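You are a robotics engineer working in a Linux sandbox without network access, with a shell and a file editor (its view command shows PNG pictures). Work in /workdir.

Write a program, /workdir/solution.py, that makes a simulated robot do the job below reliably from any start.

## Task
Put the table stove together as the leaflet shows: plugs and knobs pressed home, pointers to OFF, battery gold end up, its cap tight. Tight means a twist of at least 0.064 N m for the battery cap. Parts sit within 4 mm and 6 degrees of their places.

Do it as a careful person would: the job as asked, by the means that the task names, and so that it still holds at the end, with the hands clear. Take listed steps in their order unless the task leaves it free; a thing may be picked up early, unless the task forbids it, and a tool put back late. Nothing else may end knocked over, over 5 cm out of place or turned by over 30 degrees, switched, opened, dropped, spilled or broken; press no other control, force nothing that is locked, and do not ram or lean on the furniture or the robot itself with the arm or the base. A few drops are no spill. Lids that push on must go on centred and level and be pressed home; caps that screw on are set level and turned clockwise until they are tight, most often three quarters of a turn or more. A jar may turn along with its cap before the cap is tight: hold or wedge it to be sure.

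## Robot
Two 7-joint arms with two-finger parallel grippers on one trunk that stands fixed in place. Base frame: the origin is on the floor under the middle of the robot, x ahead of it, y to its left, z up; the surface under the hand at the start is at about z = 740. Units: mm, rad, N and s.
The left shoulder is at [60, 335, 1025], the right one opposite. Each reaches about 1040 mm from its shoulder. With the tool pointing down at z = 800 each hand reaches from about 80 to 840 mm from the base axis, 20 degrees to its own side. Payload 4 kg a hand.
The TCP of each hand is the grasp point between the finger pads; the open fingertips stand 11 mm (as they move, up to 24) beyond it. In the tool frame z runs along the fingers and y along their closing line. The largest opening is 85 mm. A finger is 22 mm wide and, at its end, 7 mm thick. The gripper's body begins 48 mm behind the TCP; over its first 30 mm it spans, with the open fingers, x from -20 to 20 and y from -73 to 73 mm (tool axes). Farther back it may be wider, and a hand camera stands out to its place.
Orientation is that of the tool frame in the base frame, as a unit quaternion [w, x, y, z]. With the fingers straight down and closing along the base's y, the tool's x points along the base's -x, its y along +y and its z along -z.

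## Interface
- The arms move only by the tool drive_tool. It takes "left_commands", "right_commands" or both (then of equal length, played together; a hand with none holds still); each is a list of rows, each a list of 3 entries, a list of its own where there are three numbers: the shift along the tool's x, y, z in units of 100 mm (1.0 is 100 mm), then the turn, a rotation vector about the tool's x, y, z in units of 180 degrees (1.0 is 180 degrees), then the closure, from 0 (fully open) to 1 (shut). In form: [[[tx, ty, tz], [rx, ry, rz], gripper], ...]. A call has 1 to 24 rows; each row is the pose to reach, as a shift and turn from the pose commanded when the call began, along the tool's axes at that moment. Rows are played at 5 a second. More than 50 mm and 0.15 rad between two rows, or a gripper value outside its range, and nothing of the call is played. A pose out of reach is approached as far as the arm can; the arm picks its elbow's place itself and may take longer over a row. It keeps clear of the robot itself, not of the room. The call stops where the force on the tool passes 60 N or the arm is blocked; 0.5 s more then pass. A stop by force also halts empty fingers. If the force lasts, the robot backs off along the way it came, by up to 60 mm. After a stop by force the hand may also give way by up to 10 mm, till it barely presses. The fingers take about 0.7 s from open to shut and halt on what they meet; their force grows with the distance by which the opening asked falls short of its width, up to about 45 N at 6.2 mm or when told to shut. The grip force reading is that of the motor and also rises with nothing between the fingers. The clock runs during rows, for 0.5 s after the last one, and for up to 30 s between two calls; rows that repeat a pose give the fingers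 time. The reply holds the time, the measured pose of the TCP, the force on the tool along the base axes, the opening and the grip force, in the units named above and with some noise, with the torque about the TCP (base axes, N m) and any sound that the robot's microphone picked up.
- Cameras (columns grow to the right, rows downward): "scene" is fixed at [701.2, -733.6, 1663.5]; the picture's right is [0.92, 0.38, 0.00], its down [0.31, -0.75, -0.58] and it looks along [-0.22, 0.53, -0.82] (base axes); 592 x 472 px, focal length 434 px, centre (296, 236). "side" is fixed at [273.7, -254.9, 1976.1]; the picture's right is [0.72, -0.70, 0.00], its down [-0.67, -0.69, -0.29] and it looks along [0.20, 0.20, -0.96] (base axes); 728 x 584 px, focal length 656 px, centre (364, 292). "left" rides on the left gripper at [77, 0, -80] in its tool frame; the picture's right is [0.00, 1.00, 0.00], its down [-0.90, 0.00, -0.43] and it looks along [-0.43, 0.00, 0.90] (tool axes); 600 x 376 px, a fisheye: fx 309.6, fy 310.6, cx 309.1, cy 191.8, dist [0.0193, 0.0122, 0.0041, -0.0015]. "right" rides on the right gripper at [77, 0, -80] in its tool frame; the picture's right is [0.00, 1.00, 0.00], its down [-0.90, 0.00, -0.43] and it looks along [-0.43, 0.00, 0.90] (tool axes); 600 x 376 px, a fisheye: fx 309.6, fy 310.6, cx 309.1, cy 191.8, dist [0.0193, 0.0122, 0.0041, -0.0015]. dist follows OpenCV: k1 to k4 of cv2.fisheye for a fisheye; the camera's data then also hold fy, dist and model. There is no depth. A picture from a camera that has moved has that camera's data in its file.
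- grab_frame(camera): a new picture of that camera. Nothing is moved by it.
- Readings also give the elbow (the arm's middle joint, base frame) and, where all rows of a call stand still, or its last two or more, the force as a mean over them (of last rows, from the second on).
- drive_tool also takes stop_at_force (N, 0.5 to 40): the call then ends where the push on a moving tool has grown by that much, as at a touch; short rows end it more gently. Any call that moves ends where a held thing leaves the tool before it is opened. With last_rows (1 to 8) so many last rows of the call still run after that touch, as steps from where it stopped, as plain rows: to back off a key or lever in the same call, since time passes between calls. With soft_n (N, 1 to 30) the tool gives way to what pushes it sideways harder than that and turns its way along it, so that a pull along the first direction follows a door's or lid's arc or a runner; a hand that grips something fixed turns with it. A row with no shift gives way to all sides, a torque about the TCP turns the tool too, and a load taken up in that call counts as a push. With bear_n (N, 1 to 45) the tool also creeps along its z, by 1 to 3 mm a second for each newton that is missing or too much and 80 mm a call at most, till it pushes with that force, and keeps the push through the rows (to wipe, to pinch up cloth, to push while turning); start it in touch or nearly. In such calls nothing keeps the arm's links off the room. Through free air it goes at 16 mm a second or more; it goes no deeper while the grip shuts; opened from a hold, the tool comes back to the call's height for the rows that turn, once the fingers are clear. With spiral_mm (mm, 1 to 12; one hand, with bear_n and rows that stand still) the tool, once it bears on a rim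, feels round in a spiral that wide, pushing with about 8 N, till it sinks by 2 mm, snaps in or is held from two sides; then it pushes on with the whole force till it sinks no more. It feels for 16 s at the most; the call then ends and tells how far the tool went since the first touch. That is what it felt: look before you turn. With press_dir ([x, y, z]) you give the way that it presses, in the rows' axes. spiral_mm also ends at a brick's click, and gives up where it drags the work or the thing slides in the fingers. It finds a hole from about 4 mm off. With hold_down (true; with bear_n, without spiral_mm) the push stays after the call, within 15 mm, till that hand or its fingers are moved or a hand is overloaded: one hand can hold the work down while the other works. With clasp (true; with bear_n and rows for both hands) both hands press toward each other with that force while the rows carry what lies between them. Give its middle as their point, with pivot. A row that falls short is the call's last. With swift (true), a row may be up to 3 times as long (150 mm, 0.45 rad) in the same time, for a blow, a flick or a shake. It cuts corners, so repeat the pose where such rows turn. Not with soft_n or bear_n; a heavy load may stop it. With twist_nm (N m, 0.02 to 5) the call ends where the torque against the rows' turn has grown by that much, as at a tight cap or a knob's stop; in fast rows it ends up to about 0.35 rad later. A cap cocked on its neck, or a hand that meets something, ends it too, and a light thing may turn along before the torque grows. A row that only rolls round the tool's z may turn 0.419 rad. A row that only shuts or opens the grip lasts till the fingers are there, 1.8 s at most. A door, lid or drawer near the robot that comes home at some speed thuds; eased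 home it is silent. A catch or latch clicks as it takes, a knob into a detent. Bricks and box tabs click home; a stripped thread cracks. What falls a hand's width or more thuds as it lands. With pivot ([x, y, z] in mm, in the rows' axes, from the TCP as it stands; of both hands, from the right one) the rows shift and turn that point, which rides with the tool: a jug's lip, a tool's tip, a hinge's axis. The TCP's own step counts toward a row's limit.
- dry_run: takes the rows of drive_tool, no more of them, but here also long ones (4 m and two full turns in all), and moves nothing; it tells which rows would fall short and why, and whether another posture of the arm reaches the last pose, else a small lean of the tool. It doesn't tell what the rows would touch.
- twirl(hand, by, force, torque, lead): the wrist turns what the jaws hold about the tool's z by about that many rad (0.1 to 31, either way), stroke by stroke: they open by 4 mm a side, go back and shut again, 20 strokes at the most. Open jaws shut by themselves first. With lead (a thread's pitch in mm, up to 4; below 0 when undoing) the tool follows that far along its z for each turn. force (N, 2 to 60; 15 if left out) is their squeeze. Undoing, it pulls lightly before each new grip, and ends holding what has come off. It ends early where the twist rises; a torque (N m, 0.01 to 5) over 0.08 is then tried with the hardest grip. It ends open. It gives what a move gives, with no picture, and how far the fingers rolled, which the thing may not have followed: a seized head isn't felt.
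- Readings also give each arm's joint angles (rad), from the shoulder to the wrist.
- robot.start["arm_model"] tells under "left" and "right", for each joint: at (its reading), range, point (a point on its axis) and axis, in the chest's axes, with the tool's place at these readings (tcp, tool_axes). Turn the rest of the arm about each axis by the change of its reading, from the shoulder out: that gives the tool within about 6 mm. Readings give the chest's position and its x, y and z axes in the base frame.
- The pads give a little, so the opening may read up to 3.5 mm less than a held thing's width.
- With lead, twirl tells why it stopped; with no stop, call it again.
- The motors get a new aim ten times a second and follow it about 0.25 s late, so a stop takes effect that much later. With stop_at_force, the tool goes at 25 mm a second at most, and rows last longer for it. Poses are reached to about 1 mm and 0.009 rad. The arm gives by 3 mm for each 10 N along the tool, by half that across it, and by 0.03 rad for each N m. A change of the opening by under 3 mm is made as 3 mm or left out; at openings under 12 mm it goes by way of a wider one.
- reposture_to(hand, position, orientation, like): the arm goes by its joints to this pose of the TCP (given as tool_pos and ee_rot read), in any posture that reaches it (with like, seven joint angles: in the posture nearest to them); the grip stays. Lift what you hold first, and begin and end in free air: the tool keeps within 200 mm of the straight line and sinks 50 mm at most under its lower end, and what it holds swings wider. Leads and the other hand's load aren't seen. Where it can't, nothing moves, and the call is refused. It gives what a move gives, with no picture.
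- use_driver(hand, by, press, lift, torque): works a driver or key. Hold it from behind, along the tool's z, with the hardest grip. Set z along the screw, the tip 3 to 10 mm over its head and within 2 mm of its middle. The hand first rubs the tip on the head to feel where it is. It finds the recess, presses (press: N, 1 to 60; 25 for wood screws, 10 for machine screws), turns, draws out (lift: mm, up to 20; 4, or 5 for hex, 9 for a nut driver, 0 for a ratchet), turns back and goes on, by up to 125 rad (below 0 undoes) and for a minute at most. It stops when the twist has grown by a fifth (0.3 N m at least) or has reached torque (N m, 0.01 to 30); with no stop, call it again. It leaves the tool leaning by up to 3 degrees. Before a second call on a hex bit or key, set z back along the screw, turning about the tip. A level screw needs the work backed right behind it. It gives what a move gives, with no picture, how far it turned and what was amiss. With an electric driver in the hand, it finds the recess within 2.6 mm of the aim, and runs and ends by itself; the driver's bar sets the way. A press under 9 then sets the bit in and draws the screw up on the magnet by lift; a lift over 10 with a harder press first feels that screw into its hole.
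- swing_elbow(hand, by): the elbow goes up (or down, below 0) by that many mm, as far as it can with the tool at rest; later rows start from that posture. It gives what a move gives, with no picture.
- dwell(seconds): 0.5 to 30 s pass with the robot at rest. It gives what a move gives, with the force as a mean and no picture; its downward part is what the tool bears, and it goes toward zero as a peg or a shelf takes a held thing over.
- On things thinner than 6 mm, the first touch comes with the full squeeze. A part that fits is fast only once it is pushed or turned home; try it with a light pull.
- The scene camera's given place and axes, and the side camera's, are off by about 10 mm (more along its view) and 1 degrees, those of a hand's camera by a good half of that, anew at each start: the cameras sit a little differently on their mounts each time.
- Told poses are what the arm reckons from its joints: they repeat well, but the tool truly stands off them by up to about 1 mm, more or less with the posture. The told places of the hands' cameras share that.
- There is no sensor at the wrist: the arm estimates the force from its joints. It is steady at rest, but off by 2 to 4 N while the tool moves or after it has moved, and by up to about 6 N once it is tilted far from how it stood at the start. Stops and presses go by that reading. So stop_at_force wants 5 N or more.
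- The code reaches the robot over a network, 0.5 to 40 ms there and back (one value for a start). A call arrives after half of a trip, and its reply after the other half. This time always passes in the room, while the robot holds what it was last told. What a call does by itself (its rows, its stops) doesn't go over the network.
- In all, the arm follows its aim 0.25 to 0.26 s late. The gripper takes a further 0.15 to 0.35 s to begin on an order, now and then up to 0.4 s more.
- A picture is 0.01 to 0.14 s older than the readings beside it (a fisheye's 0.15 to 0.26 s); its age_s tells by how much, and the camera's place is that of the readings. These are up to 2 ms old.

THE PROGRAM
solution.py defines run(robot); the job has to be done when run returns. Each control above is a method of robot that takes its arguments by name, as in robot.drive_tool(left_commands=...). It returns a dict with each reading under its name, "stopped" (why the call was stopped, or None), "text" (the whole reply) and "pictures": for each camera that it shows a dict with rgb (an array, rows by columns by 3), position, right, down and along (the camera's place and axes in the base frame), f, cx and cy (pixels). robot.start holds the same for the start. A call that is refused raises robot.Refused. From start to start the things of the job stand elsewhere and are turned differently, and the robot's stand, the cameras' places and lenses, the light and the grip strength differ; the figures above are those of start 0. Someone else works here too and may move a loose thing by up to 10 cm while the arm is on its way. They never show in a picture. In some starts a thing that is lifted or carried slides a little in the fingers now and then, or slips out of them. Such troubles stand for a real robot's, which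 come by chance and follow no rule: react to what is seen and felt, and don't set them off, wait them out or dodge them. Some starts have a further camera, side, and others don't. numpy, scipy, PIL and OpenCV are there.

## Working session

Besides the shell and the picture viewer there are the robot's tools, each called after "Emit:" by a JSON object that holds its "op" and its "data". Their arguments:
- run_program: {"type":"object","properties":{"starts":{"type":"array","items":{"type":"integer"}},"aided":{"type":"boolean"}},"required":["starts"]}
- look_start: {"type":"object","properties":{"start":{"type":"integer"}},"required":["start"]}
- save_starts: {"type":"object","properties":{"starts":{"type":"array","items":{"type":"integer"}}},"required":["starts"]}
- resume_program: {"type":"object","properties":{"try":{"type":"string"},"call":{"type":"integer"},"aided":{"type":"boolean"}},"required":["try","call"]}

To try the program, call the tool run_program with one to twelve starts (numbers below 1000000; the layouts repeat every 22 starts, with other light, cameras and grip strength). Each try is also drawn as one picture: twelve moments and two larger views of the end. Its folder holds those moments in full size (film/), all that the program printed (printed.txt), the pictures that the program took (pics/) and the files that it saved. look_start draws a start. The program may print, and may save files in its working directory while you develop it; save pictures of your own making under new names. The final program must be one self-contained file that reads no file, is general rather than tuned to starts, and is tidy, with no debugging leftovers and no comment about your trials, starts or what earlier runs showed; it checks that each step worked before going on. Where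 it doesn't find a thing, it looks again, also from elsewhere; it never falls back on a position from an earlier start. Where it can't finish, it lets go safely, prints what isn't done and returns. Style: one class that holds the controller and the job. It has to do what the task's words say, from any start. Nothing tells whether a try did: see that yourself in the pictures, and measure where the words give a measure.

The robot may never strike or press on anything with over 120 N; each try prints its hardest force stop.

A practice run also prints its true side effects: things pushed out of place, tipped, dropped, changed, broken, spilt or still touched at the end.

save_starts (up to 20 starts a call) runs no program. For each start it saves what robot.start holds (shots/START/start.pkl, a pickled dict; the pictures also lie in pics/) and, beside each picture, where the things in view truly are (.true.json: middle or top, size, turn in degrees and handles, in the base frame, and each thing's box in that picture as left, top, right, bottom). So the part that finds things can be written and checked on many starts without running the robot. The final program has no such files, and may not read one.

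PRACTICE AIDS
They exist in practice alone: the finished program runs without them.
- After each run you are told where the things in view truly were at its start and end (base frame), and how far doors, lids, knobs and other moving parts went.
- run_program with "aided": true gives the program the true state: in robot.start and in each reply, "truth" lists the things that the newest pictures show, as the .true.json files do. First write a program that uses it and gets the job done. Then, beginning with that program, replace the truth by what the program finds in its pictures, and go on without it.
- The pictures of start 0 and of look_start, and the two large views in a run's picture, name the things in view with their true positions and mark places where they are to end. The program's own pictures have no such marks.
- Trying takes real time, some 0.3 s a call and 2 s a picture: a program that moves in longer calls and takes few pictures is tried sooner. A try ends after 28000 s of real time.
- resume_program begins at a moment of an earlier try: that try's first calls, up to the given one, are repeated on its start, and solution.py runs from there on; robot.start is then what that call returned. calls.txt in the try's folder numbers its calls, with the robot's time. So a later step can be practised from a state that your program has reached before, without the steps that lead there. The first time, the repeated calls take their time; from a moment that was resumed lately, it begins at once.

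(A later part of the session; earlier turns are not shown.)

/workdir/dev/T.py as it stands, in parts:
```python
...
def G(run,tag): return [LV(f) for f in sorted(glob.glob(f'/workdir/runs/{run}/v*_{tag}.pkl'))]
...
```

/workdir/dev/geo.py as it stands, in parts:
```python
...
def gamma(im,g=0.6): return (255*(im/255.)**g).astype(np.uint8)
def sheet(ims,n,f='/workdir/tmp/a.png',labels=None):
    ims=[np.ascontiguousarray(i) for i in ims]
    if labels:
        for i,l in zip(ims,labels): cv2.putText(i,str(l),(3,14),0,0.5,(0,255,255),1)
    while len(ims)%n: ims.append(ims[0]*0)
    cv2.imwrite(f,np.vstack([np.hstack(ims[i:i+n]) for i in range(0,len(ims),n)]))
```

```bash
cd /workdir; cat src/d_find.py src/e_plan.py; cat dev/tail.py dev/T.py
```

```text
# ---------------------------------------------------------------- finding things

CELL = 2.0
GRID = np.stack(np.meshgrid(np.arange(140, 1040, CELL), np.arange(-760, 760, CELL), [0.0], indexing="ij"), -1)[:, :, 0]


def outline_in(view, shape, pose):
    return np.vstack(shape(seen_from(view, pose)))


def unsigned(shape):
    """The same outline for any background."""
    return lambda eye: [piece * np.repeat([1, 1, 0], 3) for piece in shape(eye)]


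def agreement(view, shape, pose):
    """The share of an outline that the picture bears out; what is hidden beyond half of it counts against it."""
    found = match(view, moved(outline_in(view, shape, pose), pose), 2)
    hits = (found.weight * np.exp(-0.5 * (found.offset / 0.9) ** 2)).sum()
    return hits / max(found.visible.sum(), 0.5 * len(found.visible))


def fit(view, shape, pose, free=(0, 1), reaches=(6, 3, 2)):
    """Moves the free entries of a pose until the outline lies on the picture's edges."""
    pose, units = np.array(pose, float), np.diag([1, 1, 1, 0.02])[list(free)]
    for reach in reaches:
        outline = outline_in(view, shape, pose)
        found = match(view, moved(outline, pose), reach)
        pose = pose + solve(lambda x: np.r_[misfit(view, placed(outline[:, :3], pose + x @ units), found), 0.2 * x],
                            np.zeros(len(free)), reach / 3) @ units
    return pose, agreement(view, shape, pose)


def locate(view, shape, pose, with_yaw=False):
    """Fits an outline that may be some mm from where it is expected."""
    return fit(view, shape, pose, (0, 1, 3) if with_yaw else (0, 1), (9, 5, 3, 2))


def near_stove(stove, margin):
    return (np.abs(((GRID - stove[:3]) @ about_z(stove[3]))[..., :2]) < STOVE_HALF + margin).all(-1)


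def overhead(view, z, stride=1):
    """The view's tones on the grid at height z, and how far each cell can be trusted."""
    points = (GRID[::stride, ::stride] + z * UP).astype(np.float32)
    pixels, rays = project(view, points), points - view.place
    steepness = rays[..., 2] ** 2 / (rays ** 2).sum(-1)
    return np.log(sample(view.colour, pixels) + 1) @ TONES, (sample(view.free, pixels) > 0.99) * steepness ** 8


def mosaic(views, z, table_tones):
    """Maps of how dark, warm, red and grey the plane at height z looks beside the table."""
    total, weights = 0.0, 1e-6
    for view in views:
        tones, weight = overhead(view, z)
        total, weights = total + (tones - table_tones[view.hand]) * weight[..., None], weights + weight
    light, warm, red = np.moveaxis(total / weights[..., None], -1, 0)
    maps = {"dark": (-light - 0.4) / 0.5, "warm": (warm - 0.2) / 0.3, "red": (red - 0.06) / 0.1, "grey": -warm / 0.15}
    return {name: np.clip(values, 0, 1).astype(np.float32) for name, values in maps.items()}


def table_tone(views):
    """The commonest tone beside the middle of the work place."""
    layers = [overhead(view, TABLE, 5) for view in views]
    x, y = GRID[::5, ::5, 0], GRID[::5, ::5, 1]
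    table = (np.abs(x - 570) < 270) & (np.abs(np.abs(y) - 450) < 130)
    return np.median(np.vstack([tones[table & (weight > 0.01)] for tones, weight in layers]), 0)


def peaks(score, count, apart):
    score, cells = score.astype(np.float32), []
    for _ in range(count):
        _, best, _, (column, row) = cv2.minMaxLoc(score)
        if best > 0.08:
            cells.append(GRID[row, column, :2])
        cv2.circle(score, (column, row), int(apart / CELL), 0, -1)
    return cells


def find_rectangle(shade, half, z, yaws):
    """The pose at which a rectangle stands out best in a map, and how well (up to 1)."""
    span = np.arange(-half.sum(), half.sum() + 1, CELL)
    patch = np.stack(np.meshgrid(span, span, indexing="ij"), -1)
    results = []
    for yaw in yaws:
        beyond = (np.abs(patch @ about_z(yaw)[:2, :2]) - half).max(-1)
        inside, outside = (beyond < 0) & (beyond > -14), (beyond > 0) & (beyond < 14)
        score = cv2.filter2D(shade, -1, inside / inside.sum() - outside / outside.sum())
        _, best, _, (column, row) = cv2.minMaxLoc(score)
        results.append((np.r_[GRID[row, column, :2], z, yaw], best))
    return max(results, key=lambda result: result[1])


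def calibrate(views, stove):
    """Fits both camera mounts and the stove's pose to the bare stove and the fingers in all views."""
    def camera(x, i):
        return mounted(views[i], x[:6] if views[i].hand == "left" else x[6:12], x[15 + 3 * i:][:3])

    def pose(x):
        return np.array([x[12], x[13], TOP, x[14] / 100])

    def residuals(x):
        rows = [x[:12] * np.repeat([0.1, 0.5, 0.1, 0.5], 3), 1.5 * x[15:]]
        for i, (outline, on_stove, fingers, on_fingers) in enumerate(sightings):
            view = camera(x, i)
            rows += [misfit(view, placed(outline[:, :3], pose(x)), on_stove),
                     misfit(view, fingers[:, :3] + x[15 + 3 * i:][:3], on_fingers) * (finger_reach > 0)]
        return np.concatenate(rows)

    x = np.r_[np.zeros(12), stove[:2], 100 * stove[3], np.zeros(3 * len(views))]
    for reach, finger_reach in (16, 0), (10, 0), (6, 0), (3, 0), (3, 8), (3, 4), (2, 2), (2, 2):
        sightings = []
        for i in range(len(views)):
            view = camera(x, i)
            outline, fingers = outline_in(view, stove_outline, pose(x)), finger_outline(view)
            on_stove = match(view, moved(outline, pose(x)), reach)
            view.free = np.ones_like(view.free)
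            sightings.append((outline, on_stove, fingers, match(view, fingers, max(finger_reach, 1))))
        x = solve(residuals, x, max(reach, finger_reach) / 3)
    return {"left": x[:6], "right": x[6:12]}, pose(x)


def clearest(views, name, pose, count):
    """The views that show a thing at that pose best."""
    rim = placed(circle(KINDS[name].radius + 4, KINDS[name].height / 2, ANY)[:, :3], pose)
    merits = []
    for view in views:
        ray = view.place - pose[:3]
        merits.append(sample(view.free, project(view, rim)[None]).mean() ** 3 * ray[2] ** 2 / np.linalg.norm(ray) ** 3)
    return [views[i] for i in np.argsort(merits)[::-1][:count] if merits[i] >= 0.6 * max(merits)]


def examine(views, name, pose):
    """Fits a thing of unknown yaw near a pose; gives its pose and how well the views agree with it."""
    shape, period, results = KINDS[name].outline, KINDS[name].period, []
    for view in clearest(views, name, pose, 3):
        if period and not results:
            tries = [fit(view, shape, pose + [0, 0, 0, k * period / 18], (0, 1, 3)) for k in range(18)]
            results.append(max(tries, key=lambda result: result[1]))
        else:
            results.append(fit(view, shape, results[0][0] if period else pose, (0, 1, 3) if period else (0, 1)))
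    poses, scores = map(np.array, zip(*results))
    return np.average(poses, 0, scores ** 4 + 1e-9), scores.mean()


def candidates(views, name, maps, allowed):
    """Places on the table that look like the thing, each examined by its outline."""
    colour, inner, outer, _ = KINDS[name].look
    if name == "block":
        poses = [find_rectangle(maps[colour] * allowed, BLOCK_HALF, TABLE, np.arange(0, np.pi, 0.1))[0]]
    else:
        span = np.arange(-(outer // CELL + 5), outer // CELL + 6) * CELL
        radius = np.hypot(*np.meshgrid(span, span))
        band = (radius >= inner) & (radius <= outer)
        beside = ((radius > outer + 2) & (radius < outer + 8)) | ((radius < inner - 2) & (radius > inner - 8))
        score = cv2.filter2D(maps[colour], -1, band / band.sum() - beside / beside.sum())
        poses = [np.r_[xy, TABLE, 0.0] for xy in peaks(score * allowed, 7, outer + 5)]
    found = [examine(views, name, pose) for pose in poses]
    return [Record(name=name, pose=pose, score=score, mounted=False) for pose, score in found]


def overlap(a, b):
    """Whether two things on the table would stand in each other."""
    small, large = sorted((a, b), key=lambda thing: KINDS[thing.name].radius)
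    offset, radius = (small.pose - large.pose)[:3] @ about_z(large.pose[3]), KINDS[small.name].radius
    if large.name == "block":
        return np.linalg.norm(np.maximum(np.abs(offset[:2]) - BLOCK_HALF, 0)) < radius - 3
    radius = BLOCK_HALF[0] if small.name == "block" else radius
    return KINDS[large.name].hole - radius + 3 < np.hypot(*offset[:2]) < KINDS[large.name].radius + radius - 5


def find_things(views, table_tones, names, known, allowed):
    """Looks on the table for one thing for each name given, apart from the things already known."""
    maps, options, wanted, found = {}, [], list(names), []
    for name in dict.fromkeys(names):
        z = 9 * round(KINDS[name].look[3] / 9)
        if z not in maps:
            maps[z] = mosaic(views, TABLE + z, table_tones)
        options += candidates(views, name, maps[z], allowed)
    for option in sorted(options, key=lambda thing: -thing.score - 0.002 * KINDS[thing.name].radius):
        if option.score > 0.5 and option.name in wanted and not any(overlap(option, other) for other in known + found):
            wanted.remove(option.name)
            found.append(option)
    return found


def leaflet_heights(views, table_tones, stove):
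    """The leaflet leans behind the stove: a ramp that rises from the near edge of its pale sheet."""
    offset = GRID - stove[:3]
    behind = (offset[..., 0] > STOVE_HALF[0] + 70) & (np.abs(offset[..., 1]) < 480)
    pale = ((cv2.blur(mosaic(views, TABLE, table_tones)["grey"], (3, 3)) > 0.5) & behind).astype(np.uint8)
    sheet = cv2.morphologyEx(cv2.morphologyEx(pale, cv2.MORPH_CLOSE, np.ones((1, 15))), cv2.MORPH_OPEN, np.ones((3, 90)))
    return TABLE + np.minimum(2.0 * CELL * np.maximum.accumulate(sheet, 0).cumsum(0), 300)


# ---------------------------------------------------------------- choosing grips

ALL_ROUND = np.arange(24) * np.pi / 12


def cells(points):
    index = np.rint((points[..., :2] - GRID[0, 0, :2]) / CELL).astype(int)
    return np.clip(index[..., 0], 0, GRID.shape[0] - 1), np.clip(index[..., 1], 0, GRID.shape[1] - 1)


def slab(x, y, z, pitch=CELL):
    """Points that fill a box, given by its three ranges."""
    return box_points(*[np.linspace(low, high, int(np.ceil((high - low) / pitch)) + 1) for low, high in (x, y, z)])


def top_points(name):
    """Points that cover a thing as it is seen from above."""
    shape = KINDS[name]
    if name == "block":
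        return slab((-20, 20), (-60, 60), (20, 20), 1.4)
    points = slab((-shape.radius, shape.radius), (-shape.radius, shape.radius), (shape.height, shape.height), 1.4)
    radius = np.hypot(points[:, 0], points[:, 1])
    solid = radius >= shape.hole
    if name == "pan rest":
        prongs = (np.abs(np.abs(points[:, 0]) - np.abs(points[:, 1])) < 4.5) & (radius > 38)
        points[~prongs, 2] = 7
        solid |= prongs
    return points[solid & (radius <= shape.radius)]


def height_map(ground, stove, things):
    """The height of whatever stands within 2 mm of each cell of the grid."""
    heights = np.where(near_stove(stove, 0), TOP, ground).astype(np.float32)
    inlet = placed(slab((25, 85), (-258, -230), (-20, -20), 1.4), stove)
    for points in [inlet] + [placed(top_points(thing.name), thing.pose) for thing in things]:
        np.maximum.at(heights, cells(points), points[:, 2])
    return cv2.dilate(heights, np.ones((3, 3)))


def hand_points(opening):
    """Points on the underside of the fingers, their links, the body, the camera and the forearm."""
    inner, tip = opening / 2, fingertip(opening)
    half = np.vstack([slab((-11, 11), (inner, inner + 7), (tip, tip), 3),
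                      slab((-11, 11), (inner, inner + 14), (tip - 36, tip - 6), 5),
                      slab((-20, 20), (inner, inner + 24), (tip - 36, tip - 36), 5),
                      slab((-20, 20), (0, 66 + opening / 11), (-48, -48), 5),
                      slab((-40, 40), (0, 45), (-70, -70), 6), slab((40, 108), (0, 28), (-64, -64), 6)])
    forearm = [circle(55, z, ANY)[:, :3] for z in range(-110, -320, -40)]
    return np.vstack([half, half * [1, -1, 1], *forearm])


def wrist_from_shoulder(hand, tcp, turn):
    return tcp - 309.5 * tool_axes(turn)[:, 2] - SHOULDER[hand]


def strain(hand, tcp, turn):
    """A cost for nearing the limits of the arm's reach, its wrist or the other arm; infinite beyond them."""
    wrist = wrist_from_shoulder(hand, tcp, turn)
    twist = abs(wrap(turn[0] - heading(wrist)))
    near, far = np.linalg.norm(wrist), np.linalg.norm(wrist + max(TOP + 100 - tcp[2], 0) * UP)
    across = -SIDE[hand] * (wrist + SHOULDER[hand])[1]
    if twist > 2.6 or near < 262 or far > 722 or across > 320 or wrist[0] < min(140 + 0.5 * across, 280):
        return np.inf
    return 0.05 * twist + max(twist - 2.1, 0) + max(320 - near, far - 670, 0) / 60 + max(across - 100, 0) / 250


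def crowding(layers, points, tcp, turn):
    """A cost for how near the hand comes to things, by height maps with ever wider margins."""
    points = points @ tool_axes(turn).T + tcp
    index, cost = cells(points), 0.0
    floor = TOP if points[:, 2].min() > TOP - 2 else TABLE
    for heights, weight in zip(layers, (20.0, 1.5, 0.5)):
        under = heights[index]
        depth = np.where(under > floor, under + 2 - points[:, 2], 0).max()
        cost += weight * (depth > 0) * (1 + depth / 50)
    return cost


def shortfall(heights, points, tcp, turn):
    """How far the hand would have to rise to be clear."""
    points = points @ tool_axes(turn).T + tcp
    return (heights[cells(points)] - points[:, 2]).max()


def with_margins(heights):
    return [heights] + [cv2.dilate(heights, cv2.getStructuringElement(cv2.MORPH_ELLIPSE, (n, n))) for n in (5, 11)]


def grips(name):
    """Ways to hold a part: the lean, and the TCP's place from its foot in axes that head with the camera."""
    shape = KINDS[name]
    holds = {"drip tray": [((0, -71), 0.35), ((0, 71), -0.35)], "pan rest": [((-50, 0), 0.0)]}.get(name, [((0, 0), 0.0)])
    for pitch in (0, 0.1, -0.1, 0.2, -0.2, 0.3, -0.3, 0.4, -0.4, 0.5, 0.6, 0.7):
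        for xy, roll in holds:
            along = tool_axes((0, pitch, roll))[:, 2]
            tips = max(shape.tips, 11 * abs(np.sin(pitch)) + 0.5)
            middle = min(max(shape.height - tips, 0) / 2, 8)
            offset = np.r_[xy, tips] + [np.tan(pitch) * middle, 0, 0] - along * fingertip(shape.width)
            yield Record(lean=(pitch, roll), offset=offset, cost=abs(pitch) * (4 + 6 * abs(pitch)))


def stance(grip, foot, bearing):
    """The TCP and turn for a part with its foot at that place."""
    return foot[:3] + about_z(bearing) @ grip.offset, np.array([bearing, *grip.lean])


def bearings(name, yaw):
    """Headings that the camera's side can have on a part, in groups that hold it alike."""
    if name == "knob":
        return [[yaw], [yaw + np.pi]]
    if name == "pan rest":
        return [yaw + np.pi / 4 + np.arange(4) * np.pi / 2]
    return [ALL_ROUND]


def jaws(name):
    """The openings with which a part is approached and let go."""
    width = KINDS[name].width
    return {"drip tray": (14, 13), "pan rest": (24, 18)}.get(name, (min(width + 14, 85), width + 9))


def best_stance(hand, grip, foot, headings, layers, points, failed=()):
    """The least cost at which a hand holds a part with its foot at that place, and the heading for it."""
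    options = []
    for bearing in headings:
        tcp, turn = stance(grip, foot, bearing)
        cost = strain(hand, tcp, turn) + sum(abs(wrap(bearing - other)) < 0.5 for other in failed)
        options.append((cost + crowding(layers, points, tcp, turn) if cost < np.inf else cost, bearing))
    return min(options)


def plan_grip(part, seat, heights, busy_hand, failed):
    """The hand, grip and headings that take a part and set it on its seat with the most room to spare."""
    layers, best = with_margins(heights), Record(cost=np.inf)
    taking, leaving = [hand_points(opening) for opening in jaws(part.name)]
    for grip in grips(part.name):
        for hand in SIDE:
            cost, own = grip.cost + 0.3 * (hand != busy_hand), [other for other in failed if other.hand == hand]
            for here, there in zip(bearings(part.name, part.pose[3]), bearings(part.name, seat[3])):
                if cost >= best.cost:
                    continue
                take_cost, take = best_stance(hand, grip, part.pose, here, layers, taking, [g.take for g in own])
                leave_cost, leave = best_stance(hand, grip, seat, there, layers, leaving, [g.leave for g in own])
                if cost + take_cost + leave_cost < best.cost:
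                    best = Record(hand=hand, lean=grip.lean, offset=grip.offset, take=take, leave=leave,
                                  cost=cost + take_cost + leave_cost)
    return best


# ---- development logging
import pickle as _pk, traceback as _tb, re as _re
np.set_printoptions(suppress=True, linewidth=200, precision=2)
_L = Record(f=None, n=0, me=None, tag='', depth=0)
def _say(*a):
    print('%6.1f' % _L.me.reading['time_s'] if _L.me else '', *a, file=_L.f, flush=True)
def _extra(r):
    return ' | '.join(x for x in r['text'].split('\n') if x and not x.startswith(('time_s','left_','right_','chest','truth','left joints','right joints','stopped')))[:400]
class _R:
    def __init__(s, r): s.r = r; s.start = r.start; s.Refused = r.Refused
    def grab_frame(s, **k):
        r = s.r.grab_frame(**k); me = _L.me; _L.n += 1; h = k['camera']
        d = dict(r['pictures'][h]); d['truth'] = r.get('truth'); d['read'] = {a: b for a, b in me.reading.items() if a not in ('pictures', 'text', 'truth')}
        d['state'] = dict(levers=me.levers, mounts=me.mounts, stove=me.stove, things=me.things, tones=me.table_tones)
        _pk.dump(d, open('v%03d_%s_%s.pkl' % (_L.n, h, _L.tag), 'wb')); _say('  pic', _L.n, h, _L.tag)
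        return r
    def __getattr__(s, n):
        def f(**k):
            r = getattr(s.r, n)(**k); h = _L.me.hand; o = {a: b for a, b in k.items() if 'commands' not in a}
            print('%6.1f' % r['time_s'], '    .', h[0], n if n != 'drive_tool' else len(k[h + '_commands']), o or '', r[h + '_tool_pos'], 'F', r[h + '_force'], 'w', r[h + '_gripper_width'], 'q7', r[h + '_joint angles'][6], ('STOP ' + r['stopped'].split('; the commanded')[0]) if r['stopped'] else '', _extra(r), file=_L.f, flush=True)
            return r
        return f
def _brief(x):
    if isinstance(x, Record): return '<view>' if hasattr(x, 'colour') else '{' + ' '.join('%s' % _brief(v) for v in vars(x).values()) + '}'
    if isinstance(x, (tuple, list)): return '(' + ' '.join(_brief(v) for v in x) + ')'
    if isinstance(x, (float, np.floating)): return '%.2f' % x
    return '' if x is None else str(x)
def _wrapm(name):
    g = getattr(StoveFitter, name)
    def f(self, *a, **k):
        old = _L.tag; what = getattr(a[0], 'name', a[0] if isinstance(a[0], str) else '') if a else ''
        _L.tag = name + '-' + what.replace(' ', ''); _say('>', name, what)
        try:
            r = g(self, *a, **k)
            if r is not None: _say('<', name, what, _brief(r))
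            return r
        except Exception as e:
            if not getattr(e, 'told', 0): _say('!!', name, what, repr(e)[:300]); e.told = 1
            raise
        finally: _L.tag = old
    setattr(StoveFitter, name, f)
for _n in 'survey search approach take aim seat press tighten inspect mount recover put_back stand_up find_stove_again held_pose'.split():
    if hasattr(StoveFitter, _n): _wrapm(_n)
_fit, _find = fit, find_things
def fit(view, shape, pose, *a, **k):
    r = _fit(view, shape, pose, *a, **k)
    if not _L.depth and _L.f: _say('  fit', _L.tag, r[0], 'd', r[0] - pose, 'score %.2f' % r[1])
    return r
def find_things(*a, **k):
    _L.depth += 1; r = _find(*a, **k); _L.depth -= 1
    _say('  found', len(r), 'of', len(a[2]), [(t.name, t.pose.round(1).tolist(), round(float(t.score), 2)) for t in r]); return r
def run(robot):
    _L.f = open('log.txt', 'w'); me = _L.me = StoveFitter(_R(robot))
    try: me.assemble()
    except Exception: _say(_tb.format_exc()); print(_tb.format_exc()[-500:])
    _say('mounts', me.mounts)
import sys,glob,pickle,json,os,time
src=''.join(open(f).read() for f in sorted(glob.glob('/workdir/src/[a-z]_*.py')))
open('/workdir/dev/sol.py','w').write(src)
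from sol import *
import sol
from geo import sheet,gamma
def lv(f,h=None):
    c=pickle.load(open(f,'rb')); h=h or ('right' if 'right' in f.split('/')[-1] else 'left'); r=c['read']; q=r[h+'_ee_rot']
    v=make_view(c,h,np.array(r[h+'_tool_pos']),Rotation.from_quat([*q[1:],q[0]]).as_matrix(),r[h+'_gripper_width'],c.get('state',{}).get('levers',{}).get(h,np.array([0,-34.97,-105.3])))
    v.rgb=c['rgb']; v.truth=c.get('truth'); v.name=f.split('/')[-1][:-4]; return v
def survey(s): return [lv(f) for f in sorted(glob.glob(f'/workdir/runs/016_start{s}/s_*.pkl'))]
def show(v,P,C,half,out=300,g=.75,col=None):
    u=project(v,np.array(C,float)); s=out/(2*half*v.focal[0]/np.linalg.norm(np.array(C)-v.place))
    im=gamma(cv2.warpAffine(v.rgb[...,::-1].copy(),np.array([[s,0,out/2-s*u[0]],[0,s,out/2-s*u[1]]]),(out,out),flags=cv2.INTER_CUBIC),g)
    if P is not None:
      for i,q in enumerate((project(v,P[:,:3])-u)*s+out/2):
        if abs(q).max()<2000: cv2.circle(im,(int(q[0]*16),int(q[1]*16)),16,(0,255,0) if col is None or col[i] else (0,0,255),-1,cv2.LINE_AA,4)
    return im
S6=(5,6,10,17,25,38)
np.set_printoptions(suppress=True,linewidth=200,precision=2)
def LV(f):
    v=lv(f,'right' if '_right_' in f.split('/')[-1] else 'left'); v.state=pickle.load(open(f,'rb'))['state']; v.f=f
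    return mask_fingers(mounted(v,v.state['mounts'][v.hand]))
def G(run,tag): return [LV(f) for f in sorted(glob.glob(f'/workdir/runs/{run}/v*_{tag}.pkl'))]
def nearest(v,name,mounted=None,ahead=45):
    p=v.tcp+v.tool[:,0]*ahead
    return min([t for t in v.state['things'] if t.name==name and mounted in(None,t.mounted)],key=lambda t:np.linalg.norm(t.pose[:2]-p[:2]))
def fitshow(v,shape,pose,half,z=0,free=(0,1),out=270,reaches=(9,5,3,2)):
    p,sc=fit(v,shape,pose,free,reaches); o=moved(outline_in(v,shape,p),p); m=match(v,o,2)
    im=show(v,o[m.visible],p[:3]+[0,0,z],half,out,col=((m.weight>.5)&(abs(m.offset)<1))[m.visible]); cv2.putText(im,'%s %.2f'%((p-pose)[list(free)].round(1),sc),(3,14),0,.5,(0,255,255),1); return im
def recal(run):
    V=G(run,'survey-'); st=G(run,'aim-throat')[0].state['stove']; return calibrate([mask_fingers(v,12) for v in V],st)
```

```bash
cd /workdir; awk '$1>=180 && $1<=245' runs/018_start3/log.txt | cut -c1-230 | grep -v ' pic '
```

```text
 180.4     . l 2  [357.4, 73.7, 799.6] F [0.4, -0.5, 0.3] w 8.4 q7 -0.023  
 181.9     . l 5  [357.6, 73.8, 824.2] F [1.0, -1.3, -1.1] w 8.4 q7 -0.014  
 181.9 > seat spark plug
 181.9 > aim spark plug
 185.5     . l 15  [595.1, 234.1, 911.6] F [0.9, -2.2, 0.3] w 8.4 q7 -0.113  
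 185.5   fit aim-sparkplug [628.08 233.92 802.    -0.  ] d [-0.95  0.14  0.    0.  ] score 0.73
 185.5 > held_pose 
 185.5   fit held_pose- [596.5  234.04 857.    -0.  ] d [ 1.4  -0.06  0.    0.  ] score 0.55
 185.5 < held_pose  ([ 1.4  -0.06  0.  ] 0.55)
 185.5 < aim spark plug ([628.08 233.92 838.6 ] [0. 0. 0.])
 187.4     . l 7  [627.9, 234.0, 866.0] F [0.2, -1.1, -0.3] w 8.4 q7 -0.08  
 190.5     . l 15 {'stop_at_force': 6} [628.5, 234.1, 839.5] F [0.3, -0.9, 0.9] w 8.4 q7 -0.077 STOP stopped in row 13 (left hand): the force on the tool changed by as much as was asked 
 191.8     . l 2  [628.5, 234.0, 839.5] F [0.3, -1.0, 0.2] w 16.8 q7 -0.077  
 193.4     . l 5  [628.6, 234.2, 871.0] F [0.5, -0.8, -0.3] w 16.8 q7 -0.084  
 193.4 > press spark plug
 194.9     . l 5  [628.0, 234.0, 871.9] F [0.4, -1.1, -0.2] w 16.8 q7 -0.084  
 196.6     . l 6 {'stop_at_force': 6} [627.6, 234.2, 855.0] F [0.4, -1.6, -0.7] w 16.8 q7 -0.08  
 198.1     . l 2  [627.4, 233.9, 855.1] F [0.0, -2.4, -0.2] w 2.1 q7 -0.091  
 199.4     . l 5 {'stop_at_force': 6} [627.8, 233.7, 855.0] F [-0.4, -2.7, 0.3] w 2.1 q7 -0.093 STOP stopped in row 4 (left hand): the force on the tool changed by as much as was asked 
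 200.5     . l 3  [627.8, 233.8, 855.0] F [-0.4, -2.5, 4.1] w 2.1 q7 -0.091  
 201.6     . l 3  [627.9, 233.4, 854.6] F [-0.7, -1.8, 8.3] w 2.1 q7 -0.093  
 202.8     . l 3  [627.8, 233.3, 854.6] F [-0.9, -1.8, 12.5] w 2.1 q7 -0.093  
 203.8     . l 3  [628.3, 233.0, 854.7] F [-0.2, -1.7, 16.9] w 2.1 q7 -0.093  
 205.0     . l 3  [628.5, 232.1, 854.5] F [0.0, -2.1, 20.9] w 2.1 q7 -0.094  
 206.1     . l 3  [628.8, 232.0, 854.4] F [-1.4, -1.2, 25.4] w 2.1 q7 -0.094  
 207.2     . l 3  [628.7, 232.1, 853.2] F [1.6, -1.3, 26.7] w 2.1 q7 -0.094  
 208.3     . l 3  [627.8, 233.8, 851.3] F [-0.9, 0.2, 29.2] w 2.1 q7 -0.094  heard: snap
 209.6     . l 4  [627.8, 234.1, 851.3] F [2.9, -2.0, 0.2] w 2.1 q7 -0.093  
 210.9     . l 2  [627.9, 234.2, 855.1] F [1.2, 0.1, 0.9] w 16.1 q7 -0.093  
 212.0     . l 3  [627.6, 234.1, 879.9] F [0.9, -0.1, 0.7] w 16.1 q7 -0.096  
 212.0 > inspect spark plug
 214.0     . l 7  [583.7, 233.8, 903.4] F [0.4, -1.1, 0.3] w 16.1 q7 -0.112  
 214.0   fit inspect-sparkplug [628.51 234.13 784.    -0.  ] d [0.43 0.22 0.   0.  ] score 0.61
 214.0 > mount drip tray
 214.0 > approach drip tray
 216.9     . l 12  [344.0, 494.4, 886.4] F [1.5, -0.8, -0.1] w 30.1 q7 0.572  
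 216.9   fit approach-driptray [398.92 479.14 740.     0.  ] d [-0.68  0.32  0.    0.  ] score 0.80
 218.9     . l 7  [341.9, 535.1, 885.9] F [1.3, -0.4, -0.3] w 30.1 q7 0.628  
 218.9   fit approach-driptray [398.64 479.31 740.     0.  ] d [-0.28  0.16  0.    0.  ] score 0.75
 218.9 < approach drip tray ({drip tray [398.92 479.14 740.     0.  ] 0.92 False} {left (0 -0.35) [ 0.   79.24 28.08] 0.79 0.26 0.01})
 218.9 > take drip tray
 224.3     . l 24 {'stop_at_force': 8} [342.4, 534.9, 768.5] F [0.8, -0.6, 0.1] w 14.0 q7 0.997  
 225.0     . l 1 {'stop_at_force': 8} [342.5, 534.7, 768.6] F [0.8, -0.7, 0.1] w 14.0 q7 0.997  
 226.3     . l 2  [342.5, 534.8, 768.7] F [0.8, -0.6, -0.2] w 3.5 q7 1.0  
 227.8     . l 5  [342.1, 535.0, 792.2] F [0.2, -0.4, -0.8] w 3.5 q7 0.916  
 227.8 > seat drip tray
 227.8 > aim drip tray
 231.3     . l 15  [565.6, 310.2, 886.1] F [0.6, -0.3, -0.1] w 3.5 q7 0.222  
 231.3   fit aim-driptray [585.72 233.78 802.    -0.  ] d [-0.36 -0.33  0.    0.  ] score 0.72
 231.3 > held_pose 
 231.3   fit held_pose- [588.73 236.62 857.4   -0.  ] d [2.62 2.97 0.   0.  ] score 0.37
 231.3 < held_pose  ([3.3  2.19 0.  ] 0.37)
 231.3 < aim drip tray ([565.21 310.32 830.7 ] [ 0.26  0.   -0.35])
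 232.7     . l 4  [564.8, 310.5, 870.7] F [1.1, 0.5, 0.0] w 3.5 q7 0.243  
 236.9     . l 20 {'stop_at_force': 6} [564.7, 310.6, 830.7] F [-0.1, -1.0, 0.6] w 3.5 q7 0.302 STOP stopped in row 19 (left hand): the force on the tool changed by as much as was asked 
 238.2     . l 2  [565.5, 309.9, 830.8] F [0.3, -1.2, 0.3] w 12.9 q7 0.3  
 239.3     . l 3  [565.7, 310.5, 850.5] F [1.2, -0.3, 0.4] w 12.9 q7 0.274  
 239.3 > inspect drip tray
 241.8     . l 10  [546.4, 275.0, 938.0] F [0.1, -0.5, 0.4] w 12.9 q7 0.106  
 241.8   fit inspect-driptray [586.95 235.58 802.    -0.  ] d [1.23 1.8  0.   0.  ] score 0.54
 241.8 > mount drip tray
 241.8 > approach drip tray
```

```bash
cd /workdir; awk '$1>=245 && $1<=330' runs/018_start3/log.txt | cut -c1-200 | grep -v ' pic \| > ' | head -60; echo ......;  awk '$1>=395' runs/018_start3/log.txt | cut -c1-200 | grep -v ' pic \| > ' | head -100; ls runs/018_start3 | grep -v pkl
```

```text
 246.0     . l 18  [329.3, 579.3, 1070.4] F [1.7, -1.9, 0.5] w 12.9 q7 2.304  
 250.5     . r 20  [350.0, -405.7, 886.1] F [0.6, 1.3, -0.3] w 30.1 q7 0.771  
 250.5   fit approach-driptray [ 399.26 -376.35  740.      0.  ] d [-0.4   0.23  0.    0.  ] score 0.83
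 252.5     . r 7  [359.4, -444.6, 886.4] F [-0.7, 0.5, -0.3] w 30.1 q7 0.857  
 252.5   fit approach-driptray [ 399.53 -376.33  740.      0.  ] d [0.27 0.01 0.   0.  ] score 0.82
 252.5 < approach drip tray ({drip tray [ 399.26 -376.35  740.      0.  ] 0.85 False} {right (0 0.35) [  0.   -79.24  28.08] 5.76 0.26 0.31})
 257.8     . r 24 {'stop_at_force': 8} [359.4, -444.4, 767.6] F [-0.4, 0.8, -1.1] w 14.0 q7 1.333  
 258.5     . r 1 {'stop_at_force': 8} [359.6, -444.5, 768.1] F [-0.3, 0.9, -1.1] w 14.0 q7 1.333  
 259.8     . r 2  [359.6, -444.5, 768.1] F [-0.4, 1.3, -0.8] w 3.5 q7 1.332  
 261.3     . r 5  [359.1, -444.2, 792.2] F [-1.1, 0.8, -0.1] w 0.0 q7 1.23 STOP stopped in row 5 (right hand): the held thing left the tool 
 261.3 !! take drip tray RuntimeError('the right hand was stopped: stopped in row 5 (right hand): the held thing left the tool; the commanded pose is now the measured one')
 262.6     . r 2  [359.1, -444.2, 792.2] F [-1.0, 0.7, -0.2] w 10.1 q7 1.23  
 264.1     . r 5  [359.0, -444.9, 839.2] F [-0.2, 0.7, -1.2] w 10.1 q7 1.035  
 266.9     . r 11  [313.3, -535.4, 1022.3] F [0.5, 0.8, -0.9] w 10.1 q7 0.752  
 266.9   found 1 of 1 [('drip tray', [396.1, -375.1, 740.0, 0.0], 0.75)]
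 270.0     . r 12  [356.7, -333.9, 885.9] F [-1.8, 1.1, 0.9] w 30.1 q7 -0.305  
 270.0   fit approach-driptray [ 396.4  -375.23  740.      0.  ] d [ 0.31 -0.13  0.    0.  ] score 0.88
 271.9     . r 7  [375.5, -298.2, 886.2] F [-2.2, 0.4, 1.7] w 30.1 q7 -0.337  
 271.9   fit approach-driptray [ 396.17 -374.77  740.      0.  ] d [-0.23  0.47  0.    0.  ] score 0.86
 271.9 < approach drip tray ({drip tray [ 396.4  -375.23  740.      0.  ] 0.75 False} {right (0 -0.35) [ 0.   79.24 28.08] 0.26 1.05 0.03})
 277.2     . r 24 {'stop_at_force': 8} [375.7, -298.8, 767.8] F [-2.3, 0.6, 1.1] w 14.0 q7 -0.408  
 278.0     . r 1 {'stop_at_force': 8} [375.7, -298.7, 768.0] F [-2.2, 0.5, 1.0] w 14.0 q7 -0.408  
 279.3     . r 2  [375.7, -298.7, 768.0] F [-2.0, 0.5, 1.1] w 0.0 q7 -0.408  
 279.3 !! take drip tray RuntimeError('the jaws shut to 0.0 mm on the drip tray')
 280.6     . r 2  [375.7, -298.7, 768.0] F [-2.0, 0.4, 1.1] w 10.1 q7 -0.408  
 282.3     . r 6  [375.7, -298.5, 838.7] F [-1.5, 0.0, 0.7] w 10.1 q7 -0.367  
 285.9     . r 13  [412.0, -430.1, 885.7] F [-0.4, -0.6, 0.1] w 30.1 q7 1.216  
 285.9   fit approach-driptray [ 398.43 -383.02  740.      0.  ] d [ 2.03 -7.79  0.    0.  ] score 0.01
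 289.0     . r 13  [473.9, -443.4, 1021.3] F [-0.3, -0.8, 0.4] w 30.1 q7 1.136  
 289.0   found 1 of 1 [('drip tray', [398.7, -434.3, 740.0, 0.0], 0.86)]
 291.1     . r 7  [414.9, -489.4, 885.9] F [-0.4, -0.6, -0.2] w 30.1 q7 1.3  
 291.1   fit approach-driptray [ 398.5  -434.45  740.      0.  ] d [-0.25 -0.15  0.    0.  ] score 0.91
 293.1     . r 7  [455.1, -490.2, 885.7] F [-0.9, 0.5, -0.5] w 30.1 q7 1.26  
 293.1   fit approach-driptray [ 398.37 -434.37  740.      0.  ] d [-0.12  0.08  0.    0.  ] score 0.86
 293.1 < approach drip tray ({drip tray [ 398.5  -434.45  740.      0.  ] 0.86 False} {right (0 0.35) [  0.   -79.24  28.08] 0.79 6.02 0.09})
 298.4     . r 24 {'stop_at_force': 8} [454.3, -490.7, 767.8] F [-0.5, -0.1, -1.1] w 14.0 q7 1.281  
 299.1     . r 1 {'stop_at_force': 8} [454.5, -490.8, 768.2] F [-0.4, 0.3, -0.9] w 14.0 q7 1.281  
 300.4     . r 2  [454.6, -490.7, 768.3] F [-0.1, 0.8, -0.3] w 4.9 q7 1.281  
 301.9     . r 5  [454.3, -490.6, 792.0] F [-0.6, 0.6, -1.1] w 4.9 q7 1.276  
 306.0     . r 18  [563.6, -82.2, 885.8] F [-1.0, 1.0, -0.9] w 2.8 q7 -0.239  
 306.0   fit aim-driptray [585.83  -5.95 802.    -0.  ] d [1.22 0.27 0.   0.  ] score 0.53
 306.0   fit held_pose- [581.24  -6.83 857.5   -0.  ] d [-2.87 -1.17  0.    0.  ] score 0.35
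 306.0 < held_pose  ([-2.47 -1.88  0.  ] 0.35)
 306.0 < aim drip tray ([565.32 -82.49 830.3 ] [6.02 0.   0.35])
 307.4     . r 4  [565.0, -83.1, 870.1] F [0.5, 1.4, -1.5] w 2.8 q7 -0.22  
 311.5     . r 20 {'stop_at_force': 6} [565.2, -82.7, 833.1] F [-0.1, 1.0, -0.1] w 2.8 q7 -0.173 STOP stopped in row 18 (right hand): the force on the tool changed by as much as was asked 
 328.6     . r 3 {'bear_n': 8, 'spiral_mm': 4} [562.1, -80.2, 831.1] F [0.6, -1.6, 6.5] w 2.8 q7 -0.225  the right tool went since the first touch: [-3.6, 1.6, -1.6]
......
 399.0     . r 19  [329.9, -580.1, 1070.1] F [-0.4, -0.3, 0.5] w 63.3 q7 2.316  
 403.6     . l 20  [805.5, 398.3, 828.8] F [0.5, 0.2, 0.9] w 81.9 q7 0.168  
 403.6   fit approach-bigcap [874.84 398.36 740.     0.  ] d [-0.89  0.64  0.    0.  ] score 0.68
 405.8     . l 8  [869.9, 398.5, 829.3] F [0.7, -0.8, -0.2] w 81.9 q7 0.138  
 405.8   fit approach-bigcap [875.42 398.54 740.     0.  ] d [0.58 0.18 0.   0.  ] score 0.66
 405.8 < approach big cap ({big cap [874.84 398.36 740.     0.  ] 0.91 False} {left (0.40 0.00) [-5.45  0.   23.14] 0.00 6.02 3.57})
 409.3     . l 15 {'stop_at_force': 8} [870.1, 398.7, 764.3] F [0.5, 0.0, 0.0] w 81.9 q7 0.147  
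 411.1     . l 2  [870.0, 398.7, 764.4] F [0.4, 0.1, 0.0] w 67.9 q7 0.147  
 412.6     . l 5  [870.0, 398.9, 789.0] F [0.8, 0.2, -0.4] w 67.9 q7 0.143  
 414.4     . l 17  [861.4, 394.1, 882.5] F [0.1, 0.0, 1.4] w 0.0 q7 0.129 STOP stopped in row 5 (left hand): the held thing left the tool 
 414.4 !! aim big cap RuntimeError('the left hand was stopped: stopped in row 5 (left hand): the held thing left the tool; the commanded pose is now the measured one')
 415.7     . l 2  [861.4, 394.2, 882.5] F [0.1, 0.0, 1.3] w 10.1 q7 0.129  
 416.6     . l 2  [861.3, 394.4, 887.5] F [0.4, 0.4, 0.7] w 10.1 q7 0.129  
 418.7     . l 8  [749.4, 393.6, 1018.3] F [1.7, -0.3, 0.7] w 10.1 q7 0.147  
 418.7   found 1 of 1 [('big cap', [871.0, 345.8, 740.0, 0.0], 0.69)]
 421.7     . l 11  [805.5, 384.0, 828.1] F [1.2, 0.0, 0.6] w 82.2 q7 0.834  
 421.7   fit approach-bigcap [871.83 346.37 740.     0.  ] d [0.82 0.59 0.   0.  ] score 0.49
 423.8     . l 8  [866.1, 349.9, 828.2] F [0.6, -0.8, 1.6] w 82.2 q7 0.74  
 423.8   fit approach-bigcap [874.47 345.07 740.     0.  ] d [ 2.63 -1.3   0.    0.  ] score 0.54
 423.8 < approach big cap ({big cap [871.83 346.37 740.     0.  ] 0.69 False} {left (0.50 0.00) [-6.64  0.   22.4 ] 5.76 0.26 4.05})
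 427.4     . l 15 {'stop_at_force': 8} [865.8, 349.7, 762.3] F [1.2, -0.6, 1.7] w 82.2 q7 0.775  
 429.7     . l 2  [868.7, 353.0, 773.6] F [-1.8, 1.8, 11.4] w 0.0 q7 0.777  
 429.7 !! take big cap RuntimeError('the jaws shut to 0.0 mm on the big cap')
 431.4     . l 2  [868.6, 353.3, 773.6] F [0.4, 0.8, 1.1] w 10.1 q7 0.778  
 433.3     . l 7  [866.2, 349.9, 838.6] F [0.7, -0.8, 0.8] w 10.1 q7 0.735  
 436.1     . l 11  [805.3, 384.6, 828.2] F [0.7, 0.6, 1.4] w 81.9 q7 0.838  
 436.1   fit approach-bigcap [881.57 344.18 740.     0.  ] d [ 9.74 -2.19  0.    0.  ] score 0.33
 439.7     . l 15  [752.0, 415.2, 1006.6] F [0.8, 0.1, 1.0] w 81.9 q7 0.81  
 439.7   found 1 of 1 [('big cap', [884.6, 344.4, 740.0, 0.0], 0.6)]
 442.5     . l 10  [813.7, 384.9, 828.0] F [0.3, 0.4, 1.4] w 81.9 q7 0.941  
 442.5   fit approach-bigcap [884.98 344.71 740.     0.  ] d [0.34 0.36 0.   0.  ] score 0.53
 444.6     . l 8  [878.3, 348.7, 828.0] F [0.8, -0.3, 1.2] w 81.9 q7 0.831  
 444.6   fit approach-bigcap [886.76 342.41 740.     0.  ] d [ 1.78 -2.3   0.    0.  ] score 0.42
 444.6 < approach big cap ({big cap [884.98 344.71 740.     0.  ] 0.60 False} {left (0.60 0.00) [-7.71  0.   21.52] 5.76 5.50 6.52})
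 448.1     . l 15 {'stop_at_force': 8} [878.3, 348.9, 760.7] F [1.9, 1.1, 0.9] w 81.9 q7 0.88  
 450.0     . l 2  [880.7, 350.5, 772.2] F [-0.4, 1.3, 9.5] w 0.0 q7 0.874  
 450.0 !! take big cap RuntimeError('the jaws shut to 0.0 mm on the big cap')
 451.7     . l 2  [881.0, 350.7, 772.2] F [1.2, 0.5, 1.5] w 10.1 q7 0.874  
 453.6     . l 7  [878.3, 348.9, 837.7] F [0.9, 1.1, 0.1] w 10.1 q7 0.817  
 456.4     . l 11  [814.7, 385.4, 828.5] F [1.3, -0.3, 0.4] w 82.2 q7 0.929  
 456.4   fit approach-bigcap [895.34 342.69 740.     0.  ] d [10.35 -2.03  0.    0.  ] score 0.45
 459.5     . l 12  [834.4, 404.0, 828.2] F [1.0, -0.6, 1.5] w 82.2 q7 1.269  
 459.5   fit approach-bigcap [897.65 340.96 740.     0.  ] d [ 2.31 -1.73  0.    0.  ] score 0.46
 461.8     . l 9  [891.0, 346.9, 828.8] F [1.0, 0.9, 1.8] w 82.2 q7 1.148  
 461.8   fit approach-bigcap [899.13 337.82 740.     0.  ] d [ 1.48 -3.13  0.    0.  ] score 0.38
 461.8 < approach big cap ({big cap [897.65 340.96 740.     0.  ] 0.60 False} {left (0.70 0.00) [-8.66  0.   20.58] 5.50 0.79 9.20})
 465.4     . l 15 {'stop_at_force': 8} [891.4, 347.0, 760.3] F [2.2, 0.1, 0.9] w 82.2 q7 1.211  
 467.2     . l 2  [891.4, 347.0, 760.6] F [2.5, 0.0, 1.1] w 66.8 q7 1.211  
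 468.7     . l 5  [891.6, 347.0, 784.7] F [0.8, 0.1, 0.2] w 66.8 q7 1.189  
 473.7     . l 20  [530.0, 177.9, 877.8] F [0.5, 0.2, -0.3] w 66.8 q7 -0.712  
 473.7   fit aim-bigcap [585.42 234.49 819.    -0.  ] d [-1.68  0.15  0.    0.  ] score 0.71
 473.7   fit held_pose- [535.55 183.75 857.2   -0.  ] d [-0.58 -0.27  0.    0.  ] score 0.35
 473.7 < held_pose  ([-0.6   0.21  0.  ] 0.35)
 473.7 < aim big cap ([579.3  228.37 856.6 ] [0.79 0.7  0.  ])
 475.6     . l 7  [579.8, 228.9, 871.8] F [0.4, 0.2, -1.1] w 66.8 q7 -0.593  
 477.4     . l 10 {'stop_at_force': 6} [579.4, 229.5, 863.2] F [0.2, -1.2, 0.8] w 66.8 q7 -0.578 STOP stopped in row 7 (left hand): the force on the tool changed by as much as was asked 
 484.0     . l 3 {'bear_n': 8, 'spiral_mm': 4} [585.6, 236.8, 863.3] F [-0.3, 0.5, 0.5] w 66.8 q7 -0.574 STOP stopped in row 3 (left hand): it sank and bears again, or is held from two sides the left 
 486.1     . l 8  [528.6, 177.8, 877.1] F [1.1, -0.1, -1.4] w 66.8 q7 -0.726  
 486.1   fit aim-bigcap [586.07 234.75 819.    -0.  ] d [0.65 0.26 0.   0.  ] score 0.75
 486.1   fit held_pose- [533.79 183.94 856.5   -0.  ] d [-0.93  0.01  0.    0.  ] score 0.30
 486.1 < held_pose  ([-0.65  0.67  0.  ] 0.30)
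 486.1 < aim big cap ([579.95 228.63 856.6 ] [0.79 0.7  0.  ])
 488.0     . l 7  [580.3, 228.4, 872.6] F [0.3, 0.7, 0.0] w 66.8 q7 -0.592  
 489.8     . l 10 {'stop_at_force': 6} [579.8, 228.8, 863.3] F [0.3, -0.3, 0.9] w 66.8 q7 -0.583 STOP stopped in row 6 (left hand): the force on the tool changed by as much as was asked 
 494.6     . l 3 {'bear_n': 8, 'spiral_mm': 4} [588.4, 236.5, 863.1] F [0.4, 1.0, 1.7] w 66.8 q7 -0.56 STOP stopped in row 3 (left hand): it sank and bears again, or is held from two sides the left to
 496.7     . l 8  [529.0, 178.2, 877.2] F [1.4, 0.0, -1.2] w 66.8 q7 -0.731  
 496.7   fit aim-bigcap [585.95 235.09 819.    -0.  ] d [-0.13  0.34  0.    0.  ] score 0.72
 496.7   fit held_pose- [533.83 184.93 856.6   -0.  ] d [-1.3   0.61  0.    0.  ] score 0.33
 496.7 < held_pose  ([-0.49  1.35  0.  ] 0.33)
 496.7 < aim big cap ([579.82 228.96 856.6 ] [0.79 0.7  0.  ])
 498.6     . l 7  [580.3, 228.7, 872.3] F [1.5, -0.4, -0.4] w 66.8 q7 -0.6  
 500.5     . l 10 {'stop_at_force': 6} [580.4, 228.7, 863.1] F [0.4, -1.2, 0.6] w 66.8 q7 -0.602 STOP stopped in row 7 (left hand): the force on the tool changed by as much as was asked 
 505.1     . l 3 {'bear_n': 8, 'spiral_mm': 4} [588.1, 237.6, 861.4] F [1.1, 0.9, 0.9] w 66.8 q7 -0.564 STOP stopped in row 3 (left hand): it sank and bears again, or is held from two sides the left t
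 505.1 !! seat big cap RuntimeError('the big cap did not go onto its seat')
 507.9     . l 22  [769.6, 302.4, 876.9] F [0.7, -0.2, 1.6] w 16.1 q7 0.613 STOP stopped in row 10 (left hand): the held thing left the tool heard: thud
 507.9 !! recover big cap RuntimeError('the left hand was stopped: stopped in row 10 (left hand): the held thing left the tool; the commanded pose is now the measured one')
 511.8     . l 17  [330.3, 580.0, 1070.1] F [-0.1, 0.7, -0.1] w 0.0 q7 2.248  
 511.8 mounts {'left': array([-8.44, -4.55, -2.53,  0.7 , -0.26, -0.47]), 'right': array([ 1.63, -4.92, -9.92, -0.26, -0.6 , -0.07])}
calls.txt
film
film.png
log.txt
pics
printed.txt
solution.py
```

```bash
cd /workdir/dev; cat > t9.py <<'E'
from T import *
V=G('018_start3','*-bigcap')
ims=[]
for v in V:
    t=[t for t in v.truth if 'cap' in t['name'] and 'big' in t['name']] if v.truth else []
    print(v.name, [(x['name'],x.get('middle'),x.get('size'),x.get('turn')) for x in t][:1] if t else [x['name'] for x in v.truth])
    im=gamma(v.rgb[...,::-1].copy(),.7); cv2.putText(im,v.name,(3,14),0,.5,(0,255,255),1); ims.append(im[:,80:520])
sheet(ims,4)
print(V[0].truth[0])
E
python t9.py
```

```text
v052_left_approach-bigcap [('big burner cap', None, [68.0, 68.0, 13.0], None)]
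v053_left_approach-bigcap [('big burner cap', None, [68.0, 68.0, 13.0], None)]
v054_left_search-bigcap []
v055_left_approach-bigcap []
v056_left_approach-bigcap []
v057_left_approach-bigcap [('big burner cap', None, [68.0, 68.0, 13.0], None)]
v058_left_search-bigcap [('big burner cap', None, [68.0, 68.0, 13.0], None)]
v059_left_approach-bigcap [('big burner cap', None, [68.0, 68.0, 13.0], None)]
v060_left_approach-bigcap [('big burner cap', None, [68.0, 68.0, 13.0], None)]
v061_left_approach-bigcap [('big burner cap', None, [68.0, 68.0, 13.0], None)]
v062_left_approach-bigcap [('big burner cap', None, [68.0, 68.0, 13.0], None)]
v063_left_approach-bigcap [('big burner cap', None, [68.0, 68.0, 13.0], None)]
v064_left_aim-bigcap [('big burner cap', None, [68.0, 68.0, 13.0], None)]
v065_left_aim-bigcap [('big burner cap', None, [68.0, 68.0, 13.0], None)]
v066_left_aim-bigcap [('big burner cap', None, [68.0, 68.0, 13.0], None)]
{'name': 'table stove', 'centre': [556.0, 102.0, 789.0], 'size': [485.0, 260.0, 98.0], 'yaw': -90.0, 'tilt': 0, 'foot_top_z': [740.0, 838.0]}
```

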